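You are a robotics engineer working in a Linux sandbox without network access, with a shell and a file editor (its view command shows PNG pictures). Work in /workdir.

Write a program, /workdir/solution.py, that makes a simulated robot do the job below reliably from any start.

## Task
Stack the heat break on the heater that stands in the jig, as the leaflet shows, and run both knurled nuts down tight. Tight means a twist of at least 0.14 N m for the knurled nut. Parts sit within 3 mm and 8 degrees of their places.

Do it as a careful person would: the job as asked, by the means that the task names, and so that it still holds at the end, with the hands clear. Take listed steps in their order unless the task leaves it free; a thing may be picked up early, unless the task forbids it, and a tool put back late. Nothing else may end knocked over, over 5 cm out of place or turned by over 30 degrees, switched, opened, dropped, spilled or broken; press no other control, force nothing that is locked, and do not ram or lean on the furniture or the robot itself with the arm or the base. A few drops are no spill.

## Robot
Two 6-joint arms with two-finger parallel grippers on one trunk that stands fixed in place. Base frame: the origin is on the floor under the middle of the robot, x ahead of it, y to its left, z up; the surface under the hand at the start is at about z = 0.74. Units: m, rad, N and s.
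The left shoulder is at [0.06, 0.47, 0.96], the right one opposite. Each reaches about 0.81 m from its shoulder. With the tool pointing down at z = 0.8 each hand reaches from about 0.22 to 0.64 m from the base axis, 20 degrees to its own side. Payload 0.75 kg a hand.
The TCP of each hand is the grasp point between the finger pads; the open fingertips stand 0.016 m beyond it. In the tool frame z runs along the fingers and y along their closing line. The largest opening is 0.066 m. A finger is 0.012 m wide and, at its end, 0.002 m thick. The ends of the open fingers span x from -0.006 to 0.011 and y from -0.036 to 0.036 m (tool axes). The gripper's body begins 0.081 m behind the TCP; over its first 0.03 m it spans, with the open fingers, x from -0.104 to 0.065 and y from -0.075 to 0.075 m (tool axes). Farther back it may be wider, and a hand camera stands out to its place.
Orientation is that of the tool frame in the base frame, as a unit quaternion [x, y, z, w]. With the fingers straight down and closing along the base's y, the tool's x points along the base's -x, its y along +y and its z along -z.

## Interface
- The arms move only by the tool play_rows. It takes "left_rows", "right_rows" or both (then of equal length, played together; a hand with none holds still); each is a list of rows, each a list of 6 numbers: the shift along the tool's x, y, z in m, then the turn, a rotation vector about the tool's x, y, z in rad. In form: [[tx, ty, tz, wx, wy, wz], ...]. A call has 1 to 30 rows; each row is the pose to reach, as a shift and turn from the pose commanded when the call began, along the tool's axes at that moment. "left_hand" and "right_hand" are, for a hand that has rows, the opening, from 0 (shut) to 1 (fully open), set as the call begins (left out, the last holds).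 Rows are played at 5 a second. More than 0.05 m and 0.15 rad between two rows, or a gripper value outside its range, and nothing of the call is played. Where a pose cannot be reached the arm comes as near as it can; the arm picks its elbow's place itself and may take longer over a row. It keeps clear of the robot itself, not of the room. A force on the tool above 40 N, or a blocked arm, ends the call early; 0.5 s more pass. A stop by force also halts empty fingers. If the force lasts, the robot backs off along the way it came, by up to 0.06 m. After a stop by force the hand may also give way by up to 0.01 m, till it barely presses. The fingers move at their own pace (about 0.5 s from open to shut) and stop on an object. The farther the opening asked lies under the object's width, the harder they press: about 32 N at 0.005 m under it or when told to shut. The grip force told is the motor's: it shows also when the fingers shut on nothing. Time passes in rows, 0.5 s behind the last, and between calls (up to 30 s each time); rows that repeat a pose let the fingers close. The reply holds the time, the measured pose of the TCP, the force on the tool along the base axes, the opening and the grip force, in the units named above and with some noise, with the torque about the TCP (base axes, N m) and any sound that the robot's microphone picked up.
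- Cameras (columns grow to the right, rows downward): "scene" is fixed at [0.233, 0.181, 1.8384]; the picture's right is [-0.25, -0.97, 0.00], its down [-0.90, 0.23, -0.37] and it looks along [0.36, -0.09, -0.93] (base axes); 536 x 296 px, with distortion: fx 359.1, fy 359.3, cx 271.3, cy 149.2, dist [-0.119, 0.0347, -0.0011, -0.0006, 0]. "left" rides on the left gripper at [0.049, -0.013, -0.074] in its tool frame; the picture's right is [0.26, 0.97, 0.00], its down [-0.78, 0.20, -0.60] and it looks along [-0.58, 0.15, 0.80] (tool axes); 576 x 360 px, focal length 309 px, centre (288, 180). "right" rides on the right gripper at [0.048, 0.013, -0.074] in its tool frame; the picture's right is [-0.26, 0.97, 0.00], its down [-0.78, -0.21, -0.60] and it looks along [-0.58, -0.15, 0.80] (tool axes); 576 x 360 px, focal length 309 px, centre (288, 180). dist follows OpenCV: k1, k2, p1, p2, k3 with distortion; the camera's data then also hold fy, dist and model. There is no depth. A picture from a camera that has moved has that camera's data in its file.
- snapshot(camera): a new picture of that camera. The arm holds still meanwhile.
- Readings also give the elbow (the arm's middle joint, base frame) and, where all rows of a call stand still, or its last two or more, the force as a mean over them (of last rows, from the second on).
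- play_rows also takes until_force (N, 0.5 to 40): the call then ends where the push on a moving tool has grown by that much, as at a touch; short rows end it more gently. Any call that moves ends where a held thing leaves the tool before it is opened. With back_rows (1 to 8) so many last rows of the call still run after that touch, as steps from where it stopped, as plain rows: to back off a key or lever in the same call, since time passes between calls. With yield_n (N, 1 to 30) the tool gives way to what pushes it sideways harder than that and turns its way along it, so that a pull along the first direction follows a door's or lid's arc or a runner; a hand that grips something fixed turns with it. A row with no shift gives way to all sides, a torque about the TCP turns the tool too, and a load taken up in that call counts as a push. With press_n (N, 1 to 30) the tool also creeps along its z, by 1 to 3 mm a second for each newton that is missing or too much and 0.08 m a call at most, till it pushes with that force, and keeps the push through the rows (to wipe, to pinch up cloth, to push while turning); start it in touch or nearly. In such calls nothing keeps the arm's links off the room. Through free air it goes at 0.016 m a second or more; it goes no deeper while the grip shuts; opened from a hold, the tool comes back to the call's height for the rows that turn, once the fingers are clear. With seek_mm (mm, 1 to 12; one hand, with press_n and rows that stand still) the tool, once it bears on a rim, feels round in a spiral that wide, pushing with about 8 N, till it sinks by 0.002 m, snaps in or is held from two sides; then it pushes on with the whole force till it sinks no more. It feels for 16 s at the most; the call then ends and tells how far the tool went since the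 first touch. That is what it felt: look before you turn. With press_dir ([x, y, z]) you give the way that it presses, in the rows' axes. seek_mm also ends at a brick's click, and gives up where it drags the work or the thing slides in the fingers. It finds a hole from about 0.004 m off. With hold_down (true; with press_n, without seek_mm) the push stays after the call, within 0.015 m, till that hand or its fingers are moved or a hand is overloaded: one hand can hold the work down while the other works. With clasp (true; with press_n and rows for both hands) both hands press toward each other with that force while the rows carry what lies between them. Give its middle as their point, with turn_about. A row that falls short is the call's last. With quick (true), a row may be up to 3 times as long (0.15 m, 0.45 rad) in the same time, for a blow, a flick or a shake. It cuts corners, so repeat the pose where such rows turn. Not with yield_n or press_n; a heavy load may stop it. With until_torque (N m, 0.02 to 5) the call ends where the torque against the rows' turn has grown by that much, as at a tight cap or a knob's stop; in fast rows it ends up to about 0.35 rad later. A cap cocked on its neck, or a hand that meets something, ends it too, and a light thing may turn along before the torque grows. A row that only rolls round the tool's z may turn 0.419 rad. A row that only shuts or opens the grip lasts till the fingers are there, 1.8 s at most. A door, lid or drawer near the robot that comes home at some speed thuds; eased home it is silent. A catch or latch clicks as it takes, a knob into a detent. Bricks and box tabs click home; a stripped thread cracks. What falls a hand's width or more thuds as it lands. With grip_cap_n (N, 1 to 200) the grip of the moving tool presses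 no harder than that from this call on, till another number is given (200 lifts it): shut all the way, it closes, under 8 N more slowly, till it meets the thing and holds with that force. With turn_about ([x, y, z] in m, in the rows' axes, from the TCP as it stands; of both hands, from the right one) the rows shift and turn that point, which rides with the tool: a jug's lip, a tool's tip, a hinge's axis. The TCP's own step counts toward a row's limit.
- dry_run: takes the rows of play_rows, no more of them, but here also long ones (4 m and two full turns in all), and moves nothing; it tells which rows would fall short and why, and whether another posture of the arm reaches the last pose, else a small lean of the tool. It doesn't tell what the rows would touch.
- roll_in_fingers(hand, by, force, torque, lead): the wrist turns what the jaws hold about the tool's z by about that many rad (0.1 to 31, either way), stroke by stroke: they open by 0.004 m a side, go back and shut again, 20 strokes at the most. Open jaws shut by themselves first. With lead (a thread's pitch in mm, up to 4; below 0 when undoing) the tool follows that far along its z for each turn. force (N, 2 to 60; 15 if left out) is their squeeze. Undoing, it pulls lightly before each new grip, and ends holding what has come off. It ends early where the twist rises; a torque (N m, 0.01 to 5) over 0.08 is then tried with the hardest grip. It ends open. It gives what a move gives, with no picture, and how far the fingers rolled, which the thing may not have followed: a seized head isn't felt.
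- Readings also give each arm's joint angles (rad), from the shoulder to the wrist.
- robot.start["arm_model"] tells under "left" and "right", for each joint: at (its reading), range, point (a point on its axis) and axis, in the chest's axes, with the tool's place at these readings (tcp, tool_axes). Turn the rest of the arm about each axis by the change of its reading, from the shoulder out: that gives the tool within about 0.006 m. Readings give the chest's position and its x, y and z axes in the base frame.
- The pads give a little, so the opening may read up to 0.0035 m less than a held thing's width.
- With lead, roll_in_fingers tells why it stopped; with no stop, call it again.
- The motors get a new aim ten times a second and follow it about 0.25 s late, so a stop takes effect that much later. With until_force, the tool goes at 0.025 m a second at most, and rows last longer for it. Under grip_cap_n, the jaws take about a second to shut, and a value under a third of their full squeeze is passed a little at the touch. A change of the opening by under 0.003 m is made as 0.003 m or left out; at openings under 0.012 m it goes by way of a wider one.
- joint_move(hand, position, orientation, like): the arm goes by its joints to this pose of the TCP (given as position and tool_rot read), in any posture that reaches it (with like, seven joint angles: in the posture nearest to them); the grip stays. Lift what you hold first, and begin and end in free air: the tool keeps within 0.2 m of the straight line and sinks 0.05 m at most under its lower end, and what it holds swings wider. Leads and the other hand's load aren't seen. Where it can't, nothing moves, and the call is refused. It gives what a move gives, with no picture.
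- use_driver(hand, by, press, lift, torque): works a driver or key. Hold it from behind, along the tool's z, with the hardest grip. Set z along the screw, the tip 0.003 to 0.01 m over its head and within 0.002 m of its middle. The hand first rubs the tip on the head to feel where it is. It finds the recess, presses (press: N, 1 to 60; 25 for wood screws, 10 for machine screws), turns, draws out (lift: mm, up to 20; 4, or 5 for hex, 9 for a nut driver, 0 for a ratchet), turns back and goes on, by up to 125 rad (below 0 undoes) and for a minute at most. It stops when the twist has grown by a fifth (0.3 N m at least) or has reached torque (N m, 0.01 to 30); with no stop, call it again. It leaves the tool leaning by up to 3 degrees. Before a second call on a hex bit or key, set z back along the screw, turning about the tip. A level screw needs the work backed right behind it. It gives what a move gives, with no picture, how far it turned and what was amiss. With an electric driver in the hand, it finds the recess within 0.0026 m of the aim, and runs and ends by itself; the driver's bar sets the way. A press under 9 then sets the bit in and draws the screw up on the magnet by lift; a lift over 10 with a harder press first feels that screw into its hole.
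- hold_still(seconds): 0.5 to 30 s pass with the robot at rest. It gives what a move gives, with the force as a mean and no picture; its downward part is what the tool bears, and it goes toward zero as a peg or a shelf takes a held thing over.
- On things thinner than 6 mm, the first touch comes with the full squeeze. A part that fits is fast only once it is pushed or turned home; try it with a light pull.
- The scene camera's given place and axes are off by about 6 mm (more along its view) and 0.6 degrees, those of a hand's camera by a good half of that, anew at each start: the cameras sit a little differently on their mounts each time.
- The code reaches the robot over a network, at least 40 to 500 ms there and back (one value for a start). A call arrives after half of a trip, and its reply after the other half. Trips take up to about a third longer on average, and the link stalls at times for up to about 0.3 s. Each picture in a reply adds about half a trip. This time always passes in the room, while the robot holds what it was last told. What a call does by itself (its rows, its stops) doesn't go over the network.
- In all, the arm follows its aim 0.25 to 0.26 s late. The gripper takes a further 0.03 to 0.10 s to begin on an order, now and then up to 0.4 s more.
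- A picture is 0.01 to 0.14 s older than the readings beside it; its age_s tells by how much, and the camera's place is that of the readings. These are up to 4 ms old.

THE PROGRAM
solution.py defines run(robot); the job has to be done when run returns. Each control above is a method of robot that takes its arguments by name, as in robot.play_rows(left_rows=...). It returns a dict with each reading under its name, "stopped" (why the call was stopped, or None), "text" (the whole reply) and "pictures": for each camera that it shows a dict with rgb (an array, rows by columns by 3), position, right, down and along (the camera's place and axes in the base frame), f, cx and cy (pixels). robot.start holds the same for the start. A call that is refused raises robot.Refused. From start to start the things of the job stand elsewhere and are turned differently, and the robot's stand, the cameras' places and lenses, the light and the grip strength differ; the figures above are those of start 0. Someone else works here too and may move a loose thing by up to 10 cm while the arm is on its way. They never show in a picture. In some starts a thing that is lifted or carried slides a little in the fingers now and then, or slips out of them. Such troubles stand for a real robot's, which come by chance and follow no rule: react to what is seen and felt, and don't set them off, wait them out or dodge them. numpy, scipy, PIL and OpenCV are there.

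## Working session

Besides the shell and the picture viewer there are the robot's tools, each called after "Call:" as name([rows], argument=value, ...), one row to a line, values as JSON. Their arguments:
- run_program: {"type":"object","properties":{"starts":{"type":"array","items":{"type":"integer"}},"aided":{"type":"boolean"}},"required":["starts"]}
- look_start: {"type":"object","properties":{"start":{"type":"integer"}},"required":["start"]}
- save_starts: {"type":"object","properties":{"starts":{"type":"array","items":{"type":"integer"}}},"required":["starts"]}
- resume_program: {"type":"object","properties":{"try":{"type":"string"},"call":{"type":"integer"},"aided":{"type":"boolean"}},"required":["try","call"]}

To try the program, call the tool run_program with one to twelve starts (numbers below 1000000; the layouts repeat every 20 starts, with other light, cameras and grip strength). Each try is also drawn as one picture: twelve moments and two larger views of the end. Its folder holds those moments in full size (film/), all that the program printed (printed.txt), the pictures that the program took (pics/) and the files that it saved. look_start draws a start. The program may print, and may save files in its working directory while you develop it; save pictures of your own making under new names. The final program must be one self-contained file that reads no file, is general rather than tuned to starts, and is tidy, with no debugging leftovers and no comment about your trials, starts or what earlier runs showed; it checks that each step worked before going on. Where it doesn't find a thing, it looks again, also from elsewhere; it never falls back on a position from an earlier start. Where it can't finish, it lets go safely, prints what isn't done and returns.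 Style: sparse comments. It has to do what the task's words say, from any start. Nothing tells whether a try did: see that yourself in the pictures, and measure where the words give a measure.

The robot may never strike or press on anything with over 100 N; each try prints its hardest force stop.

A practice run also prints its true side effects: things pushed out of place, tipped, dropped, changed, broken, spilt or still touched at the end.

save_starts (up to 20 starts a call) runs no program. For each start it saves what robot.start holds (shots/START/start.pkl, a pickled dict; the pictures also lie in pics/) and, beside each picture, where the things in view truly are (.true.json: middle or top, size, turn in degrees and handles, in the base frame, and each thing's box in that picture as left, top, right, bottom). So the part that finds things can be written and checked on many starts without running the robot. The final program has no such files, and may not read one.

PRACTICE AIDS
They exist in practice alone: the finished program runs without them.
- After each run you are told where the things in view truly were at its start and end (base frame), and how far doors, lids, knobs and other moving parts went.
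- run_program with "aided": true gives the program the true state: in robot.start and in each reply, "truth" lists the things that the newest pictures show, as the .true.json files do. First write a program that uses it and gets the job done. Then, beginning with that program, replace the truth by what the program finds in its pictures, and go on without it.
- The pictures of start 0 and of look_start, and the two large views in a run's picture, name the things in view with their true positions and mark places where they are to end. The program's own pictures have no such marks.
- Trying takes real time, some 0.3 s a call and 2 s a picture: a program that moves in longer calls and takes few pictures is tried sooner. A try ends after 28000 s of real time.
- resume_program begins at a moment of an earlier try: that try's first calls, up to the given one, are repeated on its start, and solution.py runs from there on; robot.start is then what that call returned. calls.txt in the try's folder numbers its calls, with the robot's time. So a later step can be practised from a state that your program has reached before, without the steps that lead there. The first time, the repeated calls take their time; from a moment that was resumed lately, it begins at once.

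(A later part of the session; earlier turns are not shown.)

```bash
cd /workdir; cat dev/mk.py dev/hook.py dev/e14.py dev/stock.py dev/kinsim.py dev/ed.py dev/lib.py
```

```text
import sys,glob,pickle,base64
# usage: mk.py (experiment.py | 'python text') [RUNFOLDER CALL];  mk.py final
s=''.join(open(f).read() for f in sorted(glob.glob('/workdir/src/[a-y]_*.py')))
if sys.argv[1]!='final':
    s+=open('/workdir/dev/hook.py').read()+(open(sys.argv[1]).read() if sys.argv[1].endswith('.py') else sys.argv[1]+'\n')
if len(sys.argv)>2:
    c=pickle.load(open(glob.glob(f'/workdir/runs/{sys.argv[2]}/dbg.pkl')[0],'rb'))['check'][int(sys.argv[3])]
    s+='\nSTATE=(%s,%r)\n'%(sys.argv[3],base64.b64encode(c))
open('/workdir/solution.py','w').write(s)
compile(s,'s','exec')


# ---- dev hooks
import pickle, time, traceback, io, base64, zlib
np.set_printoptions(precision=2, suppress=True, linewidth=200)
OUT, LOG, CALLS, CHECK, PICS, FITS, TRUTH, T0 = [], {}, [0], {}, {}, [], {}, time.time()
def say(*a):
    if a[-1:] == ('none',) if isinstance(a[-1], str) else False: return
    OUT.append(' '.join(' '.join(str(x).split()) if isinstance(x, np.ndarray) else '%.2f' % x if isinstance(x, float) else str(x) for x in a))
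_print = print
class Counted:
    def __init__(s, robot): s._r = robot; s.start = robot.start; s.Refused = robot.Refused; s.truth = None; s.t = 0
    def __getattr__(s, n):
        f = getattr(s._r, n)
        def g(**k):
            CALLS[0] += 1
            try: r = f(**k)
            except s.Refused as e: say('  !refused', CALLS[0], n, e); raise
            if r.get('truth'): s.truth = TRUTH[CALLS[0]] = r['truth']
            if n == 'snapshot':
                p = dict(r['pictures'][k['camera']], camera=k['camera']); p['rgb'] = cv2.imencode('.png', np.asarray(p['rgb'], np.uint8))[1]; PICS[CALLS[0]] = p
            else:
                s.t = r['time_s']
                extra = [l for l in r.get('text', '').split('\n') if l and not l.startswith(('left_', 'right_', 'time_s', 'chest'))]
                if r.get('stopped') or any(w in l for l in extra for w in ('sound', 'heard', 'short', 'reach', 'itself')): say('  !call', CALLS[0], n, r.get('stopped'), '|'.join(extra)[:400])
            return r
        return g
class Pk(pickle.Pickler):
    def persistent_id(s, o):
        if isinstance(o, Counted): return 'robot'
        if isinstance(o, type) and globals().get(o.__name__) is o and o.__module__ == __name__: return o.__name__
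        if isinstance(o, Kind): return next(k for k, v in globals().items() if v is o and k.isupper())
        if isinstance(o, Seat) and o in LEAFLET[:14]: return 'LEAFLET[%d]' % LEAFLET.index(o)
        if o is BOARD: return 'BOARD'
def checkpoint(obj, tag=None):
    b = io.BytesIO(); Pk(b).dump(obj); CHECK[(CALLS[0], tag) if tag else CALLS[0]] = zlib.compress(b.getvalue())
def unpack(blob, robot):
    class U(pickle.Unpickler):
        def persistent_load(s, k): return robot if k == 'robot' else eval(k)
    return U(io.BytesIO(zlib.decompress(blob))).load()
def restore(robot):
    if 'STATE' not in globals(): return None
    CALLS[0] = STATE[0]
    return unpack(base64.b64decode(STATE[1]), robot)
_fit = Fit.__init__
def fit_init(s, views, bodies, *a):
    _fit(s, views, bodies, *a); FITS.append('/'.join('%.2f' % s.support(bodies[0], v) for v in views[:2]))
Fit.__init__ = fit_init
_view = Cell.view
VIEWS = []
def view_(s, *a):
    v = _view(s, *a); v.call = CALLS[0]; VIEWS.append(v); del VIEWS[:-2]; return v
Cell.view = view_
def tell(c, part):
    t = c.robot.truth
    if not t or part is None: return ''
    x = [x for x in t if part.kind.name.split()[0] in x['name'] and part.kind.name.split()[-1] in x['name']]
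    if not x: return 'T none'
    m = c.heater.pose.inv()(part.middle); H = [h for h in t if 'heater' in h['name']]
    H = upright(np.array(H[0]['centre']) + [0, 0, .0522], (H[0]['yaw'] + 90) * DEG) if H else Pose([.554, -.008, .9022])
    x = min(x, key=lambda x: np.linalg.norm(H.inv()(x['centre']) - m))
    return 'T %s y%s t%s' % (' '.join('%.1f' % v for v in (H.inv()(x['centre']) - m) / MM), x.get('yaw'), x.get('tilt'))
def rel(c, part):
    P = c.heater.pose.inv() @ part.pose
    return np.r_[P.p / MM, P.lean / DEG, wrap(P.yaw, np.pi / 2) / DEG * part.kind.is_ring].round(1)
def spy(cls, name, after, keep=False):
    f = getattr(cls, name)
    def g(s, *a, **k):
        n = CALLS[0]; k0 = len(FITS); before = [x.pose for x in a if isinstance(x, Part)]; r = None
        if keep: checkpoint((s, a), name)
        try:
            r = f(s, *a, **k); return r
        finally:
            part = r if isinstance(r, Part) else next((x for x in a if isinstance(x, Part)), None)
            try:
                d = part.pose - before[0] if before else np.zeros(6)
                say(' ', n, name, *FITS[k0:][:8] * keep, *after(s, a, r, part, np.r_[d[:3] / MM, d[3:] / DEG].round(1)))
                for v in VIEWS * keep:
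                    if v.call > n: LOG[v.call] = dict(tag=name, uv=[v.project(b.pose(v.outline(b)[0])).astype(np.float32) for b in (s.heater, part) if b])
            except Exception as e: say('  spy', name, repr(e))
    setattr(cls, name, g)
spy(Cell, 'sight_part', lambda c, a, r, p, d: ('d', d, tell(c, p)), True)
spy(Cell, 'sight_load', lambda c, a, r, p, d: ('d', d, 'at', rel(c, p), tell(c, p)), True)
spy(Cell, 'find_on_pin', lambda c, a, r, p, d: (p and rel(c, p), tell(c, p)), True)
spy(Job, 'sight_nut', lambda c, a, r, p, d: (rel(c, p)[2], tell(c, p)), True)
spy(Cell, 'take_stock', lambda c, a, r, p, d: ('found', len(c.on(c.board)), 'of', len(a[0]), [(p.kind.name.split()[0], *(c.board.pose.inv()(p.middle) / MM).round().astype(int).tolist(), round(p.pose.lean / DEG)) for p in c.on(c.board)] if CALLS[0] > 70 else ''))
spy(Job, 'calibrate', lambda c, a, r, p, d: (len(a[0].sightings), FITS[-8:]))
spy(Job, 'choose_grasp', lambda c, a, r, p, d: ('none',) if not r else (r[0].side, 'tilt', 180 - r[2].lean / DEG, 'head', bearing((p.pose @ r[1] @ r[2]).R[:, 2]) / DEG))
spy(Job, 'pick', lambda c, a, r, p, d: ('gap', a[1].gap / MM))
spy(Job, 'choose_parking', lambda c, a, r, p, d: (c.board.pose.inv()(r(PINCH)) / MM, 'tilt', 180 - r.lean / DEG, 'lean', (r @ p.offset).lean / DEG))
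spy(Job, 'choose_descent', lambda c, a, r, p, d: (r[0] / DEG, r[1] / MM))
spy(Job, 'set_down', lambda c, a, r, p, d: ('released at', rel(c, p)))
_read = Arm.read
def read_(s, r): _read(s, r); s.reply = {k: v for k, v in r.items() if k.startswith(s.side)}
Arm.read = read_
_follow = Arm.follow
FT = []
def follow_(s, *a, **k):
    _follow(s, *a, **k); FT.append((np.array(s.reply[s.side + '_ft_force']), np.array(s.reply[s.side + '_torque']), s.gap / MM, s.reply[s.side + '_grip_force']))
Arm.follow = follow_
spy(Job, 'stroke', lambda c, a, r, p, d: (round(a[2] / DEG), a[3], *FT[-2], 'tw', *[round(f[1][2] * 100) for f in FT[-1 - a[4]:-1]]))
_persist = Job.persist
def persist_(s, step, subject):
    def logged(x):
        checkpoint(s); say('STEP', CALLS[0], step.__name__, 14 - len(s.seats), x.kind.name, 't', s.robot.t, 'real', int(time.time() - T0))
        if step.__name__ == 'tighten' and globals().get('NO_NUTS'): raise SystemExit
        return step(x)
    return _persist(s, logged, subject)
Job.persist = persist_
def finish():
    pickle.dump(dict(log=LOG, check=CHECK, pics=PICS, truth=TRUTH), open('dbg.pkl', 'wb'))
    open('out.txt', 'w').write('\n'.join(OUT) + '\n')
_run = run
def main(robot):
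    job = restore(robot)
    if job: Job.__init__ = lambda s, r: None; Job.__new__ = lambda cls, r: job
    _run(robot)
def run(robot):
    globals()['print'] = lambda *a: (say('PRINT', CALLS[0], *a), _print(*a))
    r = Counted(robot)
    try: main(r)
    except SystemExit: pass
    except Exception: say(traceback.format_exc())
    say('END', CALLS[0], 't', r.t, 'real', int(time.time() - T0)); finish()

def drop(job, seat, rng):
    part = job.nearest(seat.kind); job.fetch(part, seat); arm = part.carrier
    heading, _ = job.choose_descent(part, seat, part.kind.width + 7 * MM)
    q = arm.joints_for(job.holding(part.offset.inv(), seat, OVER_STUDS, heading)); share = max(0, rng.uniform(-.1, .7))
    job.travel(arm, arm.tool_at(arm.q + (q - arm.q) * share))
    job.parts.remove(part); arm.grip(FULL_GAP)
    say('dropped', part.kind.name, job.board.pose.inv()(part.pose.p) / MM)
_grip = Arm.grip
def grip_(s, gap, *a):
    _grip(s, gap, *a)
    if gap == 0 and s.lowest() < BOARD_TOP + 2.5 * MM: say('   after grip low', (s.lowest() - BOARD_TOP) / MM); s.robot.snapshot(camera=s.side)
Arm.grip = grip_
whole = main
def main(robot):
    key = round(robot.start['left_position'][0] + robot.start['right_position'][0], 4)
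    if key not in KEYS[8:16]: return whole(robot)
    key = KEYS.index(key); rng = np.random.default_rng(key); globals()['ATTEMPTS'] = 6
    job = Job(robot); job.look_around(False)
    todo = [[Seat(BROWN_RING, None, 0), Seat(STEEL_RING, None, 2), Seat(BLACK_RING, None, 4), Seat(COLLAR, None, 6)], LEAFLET[:4],
            [Seat(SPACER, p, 0) for p in PINS[:4]], [Seat(WASHER, p, 0) for p in LONG_STUDS] + LEAFLET[-2:]][key % 4]
    rest = list(LEAFLET)
    for s in todo: rest.remove(next(x for x in rest if x.kind is s.kind))
    LEAFLET.extend(todo); job.seats = todo + rest
    for seat in todo:
        try: drop(job, seat, rng)
        except Trouble as t: say('drop trouble', t)
        job.withdraw(); job.look_around(False)
        try: job.persist(job.fill, seat)
        except Trouble as t: print('FAILED', t); job.withdraw(); job.look_around(False); [setattr(s, 'z', s.z - 2 * MM) for s in todo if seat.kind.is_ring]
        job.seats.pop(0)
KEYS = [0.5769, 0.6874, 0.6855, 0.6002, 0.5987, 0.6676, 0.5703, 0.6948, 0.6996, 0.5472, 0.6736, 0.5655, 0.6492, 0.654, 0.6956, 0.5927, 0.6517, 0.6868, 0.5944, 0.6557]
exec(open('/workdir/dev/lib.py').read())
import multiprocessing as mp
cv2.setNumThreads(1)
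_fitted=Cell.fitted
def fitted_(*a):
    for s,p in _fitted(*a): p.sup=s; yield s,p
Cell.fitted=fitted_
def load(f):
    D=pickle.load(open(f,'rb')); job=at_call(D,D['n']); job.board.solids=BOARD; job.parts=[p for p in job.parts if p.carrier is not job.board]
    return D,job,[old_view(job,D,c) for c in sorted(D['pics'])]
def one(f):
    D,job,V=load(f); KINDS=list(dict.fromkeys(s.kind for s in LEAFLET))
    T=[(k,x) for k in KINDS for x in D['T'] if k.name.split()[0] in x['name'] and k.name.split()[-1] in x['name']]
    Fit.__init__=_fit; t=time.time(); job.take_stock([k for k,x in T],V); t=time.time()-t; out=[]; P=job.on(job.board); used=set()
    for k,x in T:
        c=np.array(x['centre'])-[.544,-.008,.75]; ps=[p for p in P if p.kind is k]
        home=any(kk is k and flat(np.array(at)*MM-c)<.002 for kk,*at in LAY) and x['tilt']<3
        p=min(ps,key=lambda p:np.linalg.norm(job.board.pose.inv()(p.middle)-c),default=None); e=p and (job.board.pose.inv()(p.middle)-c)/MM
        if p is None or np.linalg.norm(e)>10: out.append(f"MISS {k.name} {(c/MM).round()} t{x['tilt']}"); continue
        used.add(p); lean=p.pose.lean/DEG; dl=min(abs(lean-x['tilt']),abs(180-lean-x['tilt']) if k.reversible else 999)
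        bad=np.linalg.norm(e)>2 or dl>5
        if bad or (not home and len(sys.argv)>2): out.append(f"{'BAD' if bad else 'ok'} {k.name.split()[0]} {(c/MM).round()} e{e.round(1)} t{x['tilt']}/{lean:.0f} {p.sup:.2f}")
    out+=[f'FALSE {p.kind.name} {(job.board.pose.inv()(p.middle)/MM).round()} {p.sup:.2f}' for p in P if p not in used]
    return f[11:-4],len(V),round(t),' | '.join(' '.join(o.split()) for o in out)
if __name__=='__main__':
    for r in mp.Pool(2).imap(one,sorted(sum((glob.glob(f'/tmp/cases/{a}.pkl') for a in sys.argv[1].split(',')),[]))):
        if r[3]: print(*r,flush=True)
# runs the job's logic on an ideal kinematic robot, perception stubbed out
exec(open('/workdir/dev/lib.py').read())
class Kin:
    Refused=KeyError
    def __init__(s,n):
        s.start=pickle.load(open(f'/workdir/shots/{n}/start.pkl','rb')); s.r={k:v for k,v in s.start.items() if k!='pictures'}; s.r['text']=''; s.r['stopped']=None
        s.A={d:Arm(s,d,None) for d in('left','right')}; s.cmd={}; s.width=0
    def go(s,d,P):
        a=s.A[d]; s.cmd[d]=P; R=JOINT_RANGE.copy(); JOINT_RANGE[0]-=.12; JOINT_RANGE[1]+=.12; q=a.joints_for(P); JOINT_RANGE[:]=R
        s.r[d+'_joint angles']=np.insert(q,2,0); s.r[d+'_position']=P.p; s.r[d+'_tool_rot']=Rotation.from_matrix(P.R).as_quat(); return dict(s.r)
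    def joint_move(s,hand,position,orientation,like): return s.go(hand,Pose(position,Rotation.from_quat(orientation).as_matrix()))
    def play_rows(s,**k):
        d='left' if 'left_rows' in k else 'right'; rows=np.array([[0]*6]+k[d+'_rows']); P=[Pose(r[:3],rot(r[3:])) for r in rows]
        hop=np.linalg.norm(np.array([b-a for a,b in zip(P,P[1:])]).reshape(-1,2,3),axis=2).max(0); assert np.all(hop<np.array([.05,.15])*(3 if k.get('quick') else 1)),hop
        if d+'_hand' in k: s.r[d+'_finger_gap']=k[d+'_hand']*FULL_GAP or s.width-MM
        s.r['time_s']+=len(rows)*.2+.6; s.r[d+'_torque']=[0,0,.3*(k.get('grip_cap_n',0)>20)]
        return s.go(d,s.cmd[d]@P[-1])
def stub(lay):
    def look(s,widely):
        s.board.pose=Pose([.544+DX,-.008,.75]); s.heater.pose=s.board.pose@HEATER_IN_JIG
        for a in s.arms: s.travel(a,a.home)
        for a in s.arms: print('looks',[len(list(s.tour(a,L))) for L in (CALIBRATION,SEARCH)])
        s.parts=[Part(k,s.board.pose@P,s.board) for k,P in lay]; s.greys={1:1,2:2}
    Job.look_around=look
    def sp(s,a,p,r): s.robot._r.width=p.kind.width
    Cell.sight_part=sp; Cell.sight_load=lambda s,p:None
    Cell.find_on_pin=lambda s,seat,arms:Part(seat.kind,s.heater.pose@seat.pose(seat.z),s.heater)
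    def sn(s,a,n): n.offset=n.offset+UP*-MM*(n.offset.p[2]>.034); s.update()
    Job.sight_nut=sn
DX=0
if __name__=='__main__':
    DX=float(sys.argv[2])
    stub([(k,Pose(np.array(x)*MM)) for k,*x in LAY])
    spy(Job,'travel',lambda c,a,r,p,d:(a[0].side,CALLS[0]))
    r=Counted(Kin(int(sys.argv[1])))
    try: _run(r)
    finally: print('\n'.join(l for l in OUT if 'stroke' not in l and not ('travel' in l and int(l.split()[-1])-int(l.split()[0])<2) and 'pick' not in l and 'set_down' not in l))
def sub(f,a,b):
    f='/workdir/'+f; s=open(f).read(); assert s.count(a)==1,(f,a,s.count(a)); open(f,'w').write(s.replace(a,b))
def between(f,a,b,new):
    f='/workdir/'+f; s=open(f).read(); i=s.index(a); j=s.index(b,i) if b else len(s); open(f,'w').write(s[:i]+new+s[j:])
import glob,sys,json
sys.path.insert(0,'/workdir/dev')
SRC=''.join(open(f).read() for f in sorted(glob.glob('/workdir/src/[a-y]_*.py')))+open('/workdir/dev/hook.py').read()
open('/tmp/src_all.py','w').write(SRC)
exec(compile(SRC,'/tmp/src_all.py','exec'))
from mont import mont
def draw(v, bodies, sc=2, tag='', crop=None):
    im=cv2.resize(v.rgb[:,:,::-1].astype(np.uint8),None,fx=sc,fy=sc,interpolation=cv2.INTER_CUBIC)
    for k,b in enumerate(bodies):
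        for u in (v.project(b.pose(v.outline(b)[0]))+.5)*sc-.5: cv2.circle(im,(int(round(u[0])),int(round(u[1]))),0 if sc<2.5 else 1,(0,255,255) if k==len(bodies)-1 else (255,0,255),-1)
    if crop:
        c=v.project(bodies[-1].pose.p)*sc; w=int(crop*sc)
        x=int(np.clip(c[0]-w/2,0,im.shape[1]-w));y=int(np.clip(c[1]-w/2,0,im.shape[0]-w));im=im[y:y+w,x:x+w]
    im=im[::-1,::-1].copy()
    cv2.putText(im,str(tag),(3,12),0,0.45,(0,255,255),1)
    return im
def dbg(run): return pickle.load(open(f'/workdir/runs/{run}/dbg.pkl','rb'))
class Fake:
    Refused=KeyError; start=None
    def __init__(s,D): s.D=D
    def snapshot(s,camera):
        p=dict(s.D['pics'][CALLS[0]]); p['rgb']=cv2.imdecode(p['rgb'],1); return dict(pictures={camera:p},truth=s.D['truth'].get(CALLS[0]))
def at_call(D,key):
    CALLS[0]=key[0] if isinstance(key,tuple) else key
    return unpack(D['check'][key],Counted(Fake(D)))
LAY=[(SLEEVE,-70,225,0),(SLEEVE,-15,225,0),(BROWN_RING,75,130,12),(SPACER,-70,170,0),(SPACER,-70,120,0),(SPACER,-15,170,0),(SPACER,-15,120,0),(STEEL_RING,75,220,12),(BLACK_RING,75,-130,12),(COLLAR,75,-220,0),(WASHER,-70,-120,12),(WASHER,-15,-120,12),(NUT,-70,-185,0),(NUT,-15,-185,0)]
def old_view(job,D,call):
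    """rebuild the View of a recorded picture with the job's present calibration"""
    p=D['pics'][call]; CALLS[0]=call-1
    best=None
    for arm in job.arms:
        P=View(dict(pictures={'x':dict(p,rgb=np.zeros((4,4,3)))}),'x').pose@arm.mount.inv()
        e=arm.errors; arm.errors=0*e; R=JOINT_RANGE.copy(); JOINT_RANGE[0]-=.12; JOINT_RANGE[1]+=.12; q=arm.joints_for(P); JOINT_RANGE[:]=R; arm.errors=e
        if arm.side==p.get('camera','left' if p['position'][1]>0 else 'right') and q is not None: best=arm,q
    arm,q=best; o=job.other(arm); q0,qo=arm.q,o.q; arm.q=q; o.q=o.joints_for(o.home); arm.gap=o.gap=FULL_GAP
    v=job.view(arm); arm.q,o.q=q0,qo; return v
```

```bash
cd /workdir; ls -la runs/*/dbg.pkl 2>/dev/null | awk '{print $5, $9}'; ls runs | tail -30; df -h /workdir /tmp | cat; ls runs/023_start39; ls runs/023_start39/pics | wc -l
```

```text
5173000 runs/010_start1/dbg.pkl
5879690 runs/010_start6/dbg.pkl
5385247 runs/010_start9/dbg.pkl
16643720 runs/011_start1/dbg.pkl
27885275 runs/012_start1/dbg.pkl
8286760 runs/013_start1/dbg.pkl
52 runs/014_start1/dbg.pkl
5576888 runs/015_start1/dbg.pkl
12349390 runs/016_start1/dbg.pkl
588694 runs/017_start1/dbg.pkl
5532019 runs/018_start0/dbg.pkl
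4899044 runs/018_start10/dbg.pkl
3702909 runs/018_start11/dbg.pkl
3814131 runs/018_start12/dbg.pkl
4051052 runs/018_start13/dbg.pkl
4932814 runs/018_start14/dbg.pkl
4450628 runs/018_start15/dbg.pkl
5246758 runs/018_start2/dbg.pkl
4717659 runs/018_start3/dbg.pkl
5362388 runs/018_start5/dbg.pkl
3559640 runs/018_start7/dbg.pkl
4843903 runs/018_start8/dbg.pkl
5900883 runs/020_start0/dbg.pkl
16707228 runs/020_start1/dbg.pkl
6234680 runs/020_start2/dbg.pkl
26401088 runs/020_start3/dbg.pkl
35492200 runs/022_start2/dbg.pkl
020_start3
021_start20
021_start21
021_start22
021_start23
021_start24
021_start25
021_start26
021_start27
021_start28
021_start29
022_start0
022_start1
022_start2
022_start3
022_start4
022_start5
022_start6
022_start7
023_start11
023_start12
023_start13
023_start14
023_start15
023_start36
023_start37
023_start38
023_start39
023_start8
023_start9
Filesystem      Size  Used Avail Use% Mounted on
/dev/vda        252G  1.9G   80G   3% /
/dev/vda        252G  1.9G   80G   3% /
calls.txt
film.png
out.txt
printed.txt
solution.py
0ls: cannot access 'runs/023_start39/pics': No such file or directory
```

```bash
cd /workdir; grep -n "STEP\|PRINT\|END" runs/023_start39/out.txt; awk '/STEP .* fill 10/,/STEP .* tighten/' runs/023_start39/out.txt | cut -c1-170 | head -120
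```

```text
4:STEP 44 fill 0 red sleeve t 115.80 real 201
16:STEP 75 fill 1 red sleeve t 196.00 real 278
28:STEP 105 fill 2 brown fibre ring t 248.20 real 337
40:STEP 132 fill 3 ceramic spacer t 286.20 real 389
53:STEP 160 fill 4 ceramic spacer t 328.10 real 444
65:STEP 185 fill 5 ceramic spacer t 372.90 real 500
78:STEP 219 fill 6 ceramic spacer t 428.90 real 580
90:STEP 249 fill 7 steel backing ring t 473.50 real 642
102:STEP 273 fill 8 black fibre ring t 509.30 real 700
114:STEP 306 fill 9 black collar t 577.80 real 813
129:STEP 343 fill 10 washer t 626.30 real 937
147:STEP 392 fill 11 washer t 697.40 real 1321
181:STEP 515 fill 12 knurled nut t 846.50 real 2196
203:STEP 591 fill 13 knurled nut t 959.40 real 2628
216:STEP 624 tighten 14 knurled nut t 1010.20 real 2773
263:STEP 728 tighten 14 knurled nut t 1233.60 real 4091
309:STEP 832 tighten 14 knurled nut t 1458.50 real 5113
319:END 870 t 1524.60 real 5358
STEP 343 fill 10 washer t 626.30 real 937
  343 choose_grasp right tilt 48.00 head 59.99
  344 sight_part 0.71 d [ 0.2 -0.2 0.5 0. -0. 0. ] T -0.0 0.9 -0.7 y-90.0 t0
  348 sight_part 0.79 d [-0.3 -0.7 -0. 0. -0. 0. ] T 0.3 1.6 -0.7 y-90.0 t0
  343 pick gap 14.10
  351 choose_descent 18.36 32.90
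  353 sight_load 0.65/0.79 0.93/0.84 0.91/0.83 d [ 1.5 0.4 -0.3 -0. -0.2 -0. ] at [-0.4 22.9 59.5 0.4 -0. ] T 0.4 1.1 0.3 y-139.0 t0
  355 choose_descent 18.35 32.90
  359 sight_load 0.65/0.79 0.84/0.93 0.85/0.95 d [-0.2 0.1 0.1 0. -0.2 0. ] at [-0.1 23. 43.5 0.3 -0. ] T 0.1 0.0 0.4 y-139.0 t1
  364 sight_load 0.63/0.80 0.81/0.90 0.79/0.90 d [-0.4 -0.1 0.1 -0. -0.1 -0. ] at [ 0.5 22.8 43. 0.3 -0. ] T -0.9 0.2 -0.2 y-139.0 t0
  367 sight_load 0.69/0.79 0.87/0.83 0.87/0.86 d [ 0.4 0. -0.1 0. -0.1 -0. ] at [ 0.3 22.6 50.9 0.2 -0. ] T 0.3 0.4 -0.0 y-140.0 t0
  371 sight_load 0.65/0.78 0.85/0.90 0.86/0.90 d [-0.6 -0.1 0.2 -0. -0. -0. ] at [ 0.4 22.6 46.5 0.2 -0. ] T -0.8 0.4 0.4 y-140.0 t1
  375 sight_load 0.56/0.75 0.69/1.00 0.66/1.00 0.77/1.00 0.71/0.76 0.79/1.00 0.72/0.75 0.54/0.80 d [-0.1 0.8 0.6 0.1 0.1 0. ] at [ 0.5 23.1 38.5 0.3 -0. ] T 0.6 -0.1 -0.6
  378 sight_load 0.51/0.73 0.74/1.00 0.73/1.00 0.74/1.00 0.68/0.75 0.73/1.00 0.73/0.73 0.50/1.00 d [-0.3 -0.1 0.1 0. 0.1 0. ] at [ 0.1 22.5 36.7 0.7 -0. ] T 1.0 1.5 -0.8 
  381 sight_load 0.50/0.71 0.68/1.00 0.74/1.00 0.68/1.00 0.60/0.73 0.67/1.00 0.64/0.73 0.58/1.00 d [-0.3 -0.8 -0.6 -0. -0. 0. ] at [-0.2 21.8 35.9 0.5 -0. ] T 1.2 0.2 -0.
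  384 sight_load 0.47/0.71 0.73/1.00 0.73/1.00 0.72/1.00 0.63/0.94 0.72/1.00 0.59/0.64 0.55/0.90 d [-0.4 -0.1 0.1 -0. -0. 0. ] at [-0.2 21.8 36. 0.1 -0. ] T 1.2 0.2 -0.2 
  351 set_down released at [-0.2 21.8 36. 0.1 -0. ]
  390 find_on_pin 0.71/0.74 0.76/0.98 [-0.2 21.8 31.7 0.9 -0. ] T 1.2 0.1 0.1 y-140.0 t0
STEP 392 fill 11 washer t 697.40 real 1321
  392 choose_grasp right tilt 48.00 head 56.51
  393 sight_part 0.83 d [ 0.1 0.2 0.3 0. -0. -0. ] T -0.5 -0.5 -0.1 y-90.0 t0
  397 sight_part 0.72 d [-0.1 -0.7 0.3 0. -0. 0. ] T -0.4 0.2 -0.3 y-90.0 t0
  392 pick gap 14.40
  400 choose_descent 42.36 38.90
  402 sight_load 0.64/0.73 0.87/0.95 0.86/0.98 d [ 0.5 0.5 0.3 0.2 -0.2 -0. ] at [ -2.3 -22.4 59.7 0.1 -0. ] T 1.3 0.4 -0.9 y-117.0 t0
  404 choose_descent 24.37 36.90
  410 sight_load 0.60/0.74 0.83/0.94 0.81/0.92 d [-0.9 -0.4 0.2 0. -0.2 -0. ] at [ -0.1 -23. 47. 0.6 -0. ] T 1.1 1.0 -0.1 y-135.0 t0
  415 sight_load 0.59/0.73 0.85/0.92 0.85/0.94 d [-0.1 0. 0.1 0. -0. -0. ] at [ 1.2 -21.2 43.9 1. -0. ] T 1.8 0.2 -0.1 y-135.0 t0
  418 sight_load 0.59/0.75 0.85/0.53 0.86/0.61 0.75/0.69 0.85/0.61 0.60/0.81 0.85/0.64 0.59/0.72 d [ 0.1 0.1 0. 0. 0. -0. ] at [ -0.3 -22.1 49. 0.4 -0. ] T 1.3 1.1 -0.1 y
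  421 sight_load 0.59/0.74 0.86/0.92 0.88/0.92 d [ 0.2 0.1 -0.1 -0.1 0. 0. ] at [ 0.4 -22.2 47.1 0.2 -0. ] T 1.6 0.2 -0.3 y-135.0 t1
  426 sight_load 0.62/0.75 0.82/0.89 0.81/0.92 d [ 1.1 0.4 -0. -0.1 0.2 0. ] at [ 2.1 -21.2 44. 0.4 -0. ] T 0.9 1.2 -0.2 y-134.0 t2
  429 sight_load 0.65/0.76 0.89/0.97 0.80/0.97 d [ 0.3 0.1 0. -0.1 0.2 -0. ] at [ -0. -23.3 48.7 0.6 -0. ] T 1.0 1.3 -0.9 y-134.0 t4
  432 sight_load 0.64/0.76 0.83/0.91 0.82/0.94 d [-0.1 0. 0. -0.1 0.2 -0. ] at [ 0.1 -22.6 48.3 0.4 -0. ] T 0.9 0.6 -0.5 y-134.0 t3
  437 sight_load 0.64/0.74 0.82/0.92 0.80/0.94 d [-0.1 -0. 0. -0.1 0.1 0. ] at [ 0.7 -22.3 44.1 0.3 -0. ] T 1.3 1.3 -0.2 y-134.0 t3
  440 sight_load 0.64/0.76 0.86/0.97 0.82/0.97 d [ 0. 0. -0. -0.1 0.1 0. ] at [ -0.2 -22.6 49.1 0.4 -0. ] T 1.2 0.6 -0.3 y-134.0 t3
  444 sight_load 0.59/0.76 0.85/0.95 0.82/0.95 d [-1. -0.4 0.2 -0.1 0.1 -0. ] at [ -0.4 -22.2 46.7 0. -0. ] T 1.4 0.2 0.2 y-134.0 t3
  449 sight_load 0.63/0.75 0.78/0.94 0.80/0.94 0.74/0.91 0.80/0.92 0.55/0.91 0.77/0.92 0.70/0.73 d [-0.6 -0. 0.3 -0.1 0.2 -0. ] at [ 1.6 -20.6 43.9 0.7 -0. ] T 1.4 -0.4 -
  452 sight_load 0.59/0.75 0.81/0.95 0.72/0.84 d [ 0.5 0.1 -0.2 -0.1 0.2 -0. ] at [ 1. -23.2 48.4 0.5 -0. ] T 1.0 1.2 -0.5 y-134.0 t4
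  456 sight_load 0.61/0.76 0.85/0.92 0.81/0.92 d [-0.3 -0.1 0.1 -0.1 0.2 -0. ] at [ -0.9 -22.1 46.9 0.2 -0. ] T 0.9 1.1 -0.1 y-134.0 t3
  461 sight_load 0.65/0.75 0.82/0.95 0.79/0.97 d [-0.2 -0.1 0.1 -0.1 0.2 -0. ] at [ 0.6 -21.9 44. 0.5 -0. ] T 1.5 0.9 -0.1 y-134.0 t3
  464 sight_load 0.63/0.75 0.81/0.95 0.82/0.92 d [ 0.3 0. -0.1 -0.1 0.2 0. ] at [ -0.8 -23.1 47.8 0.5 -0. ] T 0.8 1.1 0.0 y-134.0 t3
  472 sight_load 0.63/0.75 0.83/0.95 0.84/0.97 d [-0.3 -0.1 0.1 -0.1 0.2 0. ] at [ -0.6 -22.8 46. 0.5 -0. ] T 1.6 1.8 -0.1 y-134.0 t3
  476 sight_load 0.61/0.75 0.84/0.95 0.86/0.95 d [ 0.2 0.1 -0.1 -0.1 0.1 0. ] at [ 0.8 -22.5 47.1 0.1 -0. ] T 1.2 1.5 -0.2 y-134.0 t3
  481 sight_load 0.65/0.75 0.74/1.00 0.73/1.00 0.74/0.94 0.74/1.00 0.72/0.80 0.74/1.00 0.75/0.83 d [-0.2 0. 0.3 -0.1 0.2 -0. ] at [ 2. -20.5 43.9 0.8 -0. ] T 1.0 1.5 -0.0
  484 sight_load 0.62/0.74 0.81/0.95 0.75/0.78 d [ 0.4 0.1 -0.1 -0.1 0.2 0. ] at [ 0.3 -23.3 48.4 0.5 -0. ] T 0.7 1.3 -0.6 y-134.0 t5
  488 sight_load 0.63/0.75 0.77/0.95 0.77/0.95 0.75/0.94 0.77/0.95 0.74/0.79 0.78/0.95 0.74/0.86 d [-0.6 -0.2 0.1 -0.1 0.2 -0. ] at [ -0.2 -22.1 46.3 0.4 -0. ] T 1.2 1.1 
  493 sight_load 0.65/0.74 0.80/1.00 0.69/1.00 d [ 0.2 0. -0.1 -0.1 0.2 0. ] at [ 2.1 -20.8 43.8 0.7 -0. ] T 0.9 0.8 0.0 y-135.0 t3
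  496 sight_load 0.63/0.76 0.81/0.91 0.81/0.89 d [ 0.3 0.1 -0.1 -0.2 0.2 0. ] at [ 0.5 -21.3 48.6 0.5 -0. ] T 0.5 1.3 0.2 y-135.0 t4
  501 sight_load 0.65/0.74 0.78/0.89 0.79/0.94 0.73/0.97 0.76/0.91 0.74/0.82 0.76/0.91 0.75/0.80 d [-0.1 0. -0. -0.2 0.2 -0. ] at [ -0.8 -23.2 47. 0.4 -0. ] T 0.8 1.2 -0.
  506 sight_load 0.57/0.73 0.67/0.97 0.67/0.97 0.69/0.93 0.71/1.00 0.67/0.96 0.73/1.00 0.66/0.97 d [ 0.1 -0. 0.5 -0.1 0.2 -0. ] at [ -0.1 -23.5 41.1 0.2 -0. ] T 1.1 0.5 -
  400 set_down released at [ -0. -22.8 38.3 0. -0. ]
  513 find_on_pin 0.72/0.75 0.78/1.00 [ -0.7 -23. 31.9 0.1 0. ] T 0.7 0.0 -1.1 y-135.0 t0
STEP 515 fill 12 knurled nut t 846.50 real 2196
  515 choose_grasp right tilt 48.00 head 43.60
  516 sight_part 0.88 d [ 0.4 0.2 -0.1 -0. 0. -0. ] T -0.4 0.1 -0.5 y-90.0 t0
  520 sight_part 0.88 d [ 0.1 -0.3 0.5 -0. 0. -0. ] T -0.4 0.4 -1.1 y-90.0 t0
  515 pick gap 19.20
  523 choose_descent 42.37 38.90
  525 sight_load 0.71/0.73 0.83/0.97 0.85/0.97 d [-0. 0.3 0.7 0.1 0.1 0. ] at [ 0.1 25.1 61.6 0.1 0. ] T 0.9 -0.1 -0.3 y-91.0 t0
  527 choose_descent 42.37 38.90
  533 sight_load 0.53/0.75 0.77/0.99 0.75/1.00 d [-0.5 -0.3 0.1 -0. 0.1 0. ] at [ 0.8 22.7 48.6 0.4 0. ] T 0.2 0.3 -0.3 y-91.0 t1
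  538 sight_load 0.52/0.75 0.73/0.99 0.72/0.99 0.73/0.99 0.72/0.99 0.73/1.00 0.72/0.99 0.23/0.45 d [-0.1 -0.1 0.1 -0.2 0.3 0. ] at [ 1.1 24.6 44.2 0.2 0. ] T 0.9 0.4 0.2 
  541 sight_load 0.56/0.74 0.78/0.99 0.76/0.97 d [ 0.2 0.2 -0. -0. 0.1 0. ] at [ 0.2 23.3 50.8 0.2 0. ] T 0.9 -0.3 -0.4 y-91.0 t1
  547 sight_load 0.53/0.75 0.79/0.99 0.77/1.00 d [-0.1 -0.1 0. -0.1 0.1 0. ] at [-0.5 22.9 46.9 0.5 0. ] T 0.5 0.2 -0.5 y-91.0 t1
  552 sight_load 0.53/0.74 0.72/1.00 0.72/0.99 0.74/0.97 0.73/0.99 0.74/0.99 0.73/0.99 0.52/0.38 d [-0.2 -0.1 0.1 -0.1 0.2 0. ] at [ 0.7 24.6 43.9 0.7 0. ] T 1.4 -0.5 0.5
  555 sight_load 0.52/0.76 0.74/1.00 0.74/1.00 0.77/0.99 0.76/1.00 0.76/1.00 0.76/1.00 0.61/0.94 d [ 0.2 0.1 -0. -0. 0.2 0. ] at [-0.2 23. 48.9 0.9 0. ] T 0.1 0.1 -0.5 y-
  558 sight_load 0.54/0.74 0.75/0.99 0.75/0.99 0.76/1.00 0.75/0.99 0.76/0.99 0.75/1.00 0.37/0.65 d [-0.1 -0. -0. -0.1 0.1 -0. ] at [ 0.3 22.2 46.6 0.7 0. ] T 0.7 -0.3 -0.
  563 sight_load 0.55/0.74 0.70/1.00 0.71/1.00 0.71/0.97 0.72/0.97 0.72/0.99 0.73/0.99 0.41/0.40 d [-0.2 -0.2 0.1 -0. 0.1 0. ] at [-0.2 22.7 42.7 1.3 0. ] T 2.4 1.3 0.6 y
  566 sight_load 0.55/0.77 0.77/0.97 0.77/0.99 d [ 0.2 0.2 -0. 0. 0.1 0. ] at [ 1.7 23.1 50.5 0.7 0. ] T 0.2 -0.1 -0.2 y-91.0 t0
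  574 sight_load 0.51/0.75 0.77/0.99 0.75/1.00 d [-0.1 -0.1 -0. -0.1 0.1 -0. ] at [-0.8 23.4 46.4 0.3 0. ] T 0.8 -0.4 -0.0 y-90.0 t1
  577 sight_load 0.53/0.74 0.78/1.00 0.78/1.00 d [ 0.2 0.1 -0. 0. 0.1 0. ] at [ 0.4 22.5 47.6 0.3 0. ] T 0.6 -0.5 -0.2 y-91.0 t1
  582 sight_load 0.55/0.71 0.77/0.94 0.77/0.94 0.78/0.94 0.77/0.94 0.79/0.92 0.76/0.94 0.52/0.49 d [-0. -0.1 0.6 -0.1 0.3 0. ] at [-0.3 23. 41.7 0.2 0. ] T 1.4 -0.0 -0.3 
  523 set_down released at [ 0.1 22.5 40. 0.2 0. ]
  589 find_on_pin 0.70/0.77 0.92/0.99 [-0.1 21.8 38.1 0.9 -0. ] T 0.2 1.1 -0.8 y-90.0 t0
STEP 591 fill 13 knurled nut t 959.40 real 2628
  591 choose_grasp right tilt 48.00 head 48.59
  592 sight_part 0.91 d [ 0.5 0.5 0.1 -0. 0. -0. ] T 1.7 0.2 -0.8 y-90.0 t0
  595 sight_part 0.87 d [ 0.1 -0.3 0.2 -0. 0. -0. ] T 1.5 0.4 -1.1 y-90.0 t0
  591 pick gap 19.20
  598 choose_descent 42.36 38.90
  600 sight_load 0.66/0.77 0.79/1.00 0.79/1.00 d [-0.2 0. 0.3 -0.1 0.1 0. ] at [ -1.4 -21.5 60.2 0.9 0. ] T 1.4 0.4 -0.8 y-97.0 t1
  602 choose_descent 42.38 38.90
  608 sight_load 0.67/0.77 0.78/0.95 0.77/0.95 d [-0.5 -0.3 0.1 -0. 0.1 0. ] at [ 1. -22.8 47.3 0.5 0. ] T 1.0 0.8 0.1 y-97.0 t1
  612 sight_load 0.69/0.78 0.79/0.98 0.76/1.00 d [-0. 0. 0. -0. 0.1 0. ] at [ 0.2 -22.8 48. 0.2 0. ] T 0.8 0.8 -0.7 y-97.0 t1
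  616 sight_load 0.62/0.77 0.69/1.00 0.69/1.00 0.69/1.00 0.68/1.00 0.67/1.00 0.69/1.00 0.57/0.35 d [-0.3 -0.2 0.2 -0.1 0.1 0. ] at [ -0.7 -23.1 38.2 0.1 0. ] T 0.7 1.1 -0
  598 set_down released at [ -0.9 -23.5 37.6 0.3 0. ]
  622 find_on_pin 0.70/0.76 0.83/1.00 [ -0.6 -23.1 38.3 0.5 -0. ] T 0.6 1.1 -0.9 y-97.0 t0
STEP 624 tighten 14 knurled nut t 1010.20 real 2773
```

```bash
cd /workdir; cat dev/th.py; cat dev/stat.py; for f in runs/021_start2* runs/023_start3*; do echo -n "$f "; awk '/^STEP/{if(n)printf "%d ",c; c=0; n=1; if($3=="tighten"){print ""; exit}} /sight_load/{c++}' $f/out.txt; done
```

```text
import sys,glob,re
for f in sorted(glob.glob(f'/workdir/runs/{sys.argv[1]}_start*/out.txt')):
    for blk in open(f).read().split('STEP')[1:]:
        L=[re.search(r'at \[([^\]]*)\]',l)[1].split() for l in blk.split('\n') if ' sight_load ' in l and 'at [' in l]
        if len(L)>=int(sys.argv[2]):
            h=re.findall(r'choose_descent (\S+)',blk)
            print(f.split('/')[-2][9:],*blk.split()[2:4],h[-1:],' '.join('(%s,%s,%s)'%tuple(x[:3]) for x in L))
import sys,glob,re,numpy as np
R={}
for f in sorted(glob.glob(f'/workdir/runs/{sys.argv[1]}_start*/out.txt')):
    cur=None
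    for l in open(f):
        w=l.split()
        if l.startswith('STEP'): cur=R.setdefault((int(w[3]),w[4]),dict(load=[],n=[],pin=[],part=[],gap=[],H=[])); cur['n'].append(0)
        elif len(w)>3 and w[1]=='sight_load' and '/' in w[3]:
            fits=[[float(y) for y in x.split('/')] for x in w[2:] if '/' in x]; cur['H'].append(fits[0]); cur['load'].append(fits[1]); cur['n'][-1]+=1
        elif len(w)>3 and w[1]=='find_on_pin' and '[' in l: cur['pin'].append([float(y) for y in w[3].split('/')]+[float(x) for x in l.split('[')[1].split(']')[0].split()][2:4])
        elif len(w)>3 and w[1]=='sight_part' and float(w[2])>.5: cur['part'].append(float(w[2]))
        elif len(w)>3 and w[1]=='pick' and w[3]!='None': cur['gap'].append(float(w[3]))
f=lambda x:'/'.join('%.2f'%v for v in np.atleast_1d(x)).replace('0.','.') 
for k,r in sorted(R.items()):
    if r['load'] and r['pin']: print(*k,'looks %.1f max %d'%(np.mean([n for n in r['n'] if n]),max(r['n'])),'H',f(np.min(r['H'],0)),'load',f(np.min(r['load'],0)),f(np.median(r['load'],0)),'pin',f(np.min(r['pin'],0)[:2]),'z %.1f-%.1f lean %.1f'%(np.min(r['pin'],0)[2],*np.max(r['pin'],0)[2:]),'part',min(r['part']),'gap',min(r['gap']),max(r['gap']))
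runs/021_start20 4 3 7 3 0 4 4 3 3 3 3 3 6 6 3 
runs/021_start21 3 3 3 3 3 6 3 3 3 3 4 5 3 3 
runs/021_start22 3 18 4 3 3 4 3 3 3 4 6 5 12 3 
runs/021_start23 4 3 3 3 3 3 9 3 3 3 3 12 3 6 
runs/021_start24 3 3 3 3 4 3 3 3 3 3 7 3 6 0 0 0 0 0 0 runs/021_start25 3 3 3 3 3 3 6 3 3 4 9 6 3 9 
runs/021_start26 3 3 3 3 3 3 3 3 3 3 3 3 3 4 
runs/021_start27 3 3 3 3 3 3 3 3 3 6 3 3 0 3 7 
runs/021_start28 3 4 3 3 3 0 3 3 3 3 3 3 3 3 3 
runs/021_start29 3 3 3 6 6 6 3 3 3 3 3 3 3 0 6 
runs/023_start36 3 3 3 3 3 7 3 3 3 3 3 3 4 3 
runs/023_start37 3 4 3 4 3 3 3 3 3 3 3 3 3 3 
runs/023_start38 3 3 4 0 3 3 3 3 3 3 3 3 4 3 3 
runs/023_start39 3 3 3 4 3 4 3 3 3 6 9 25 13 4 
```

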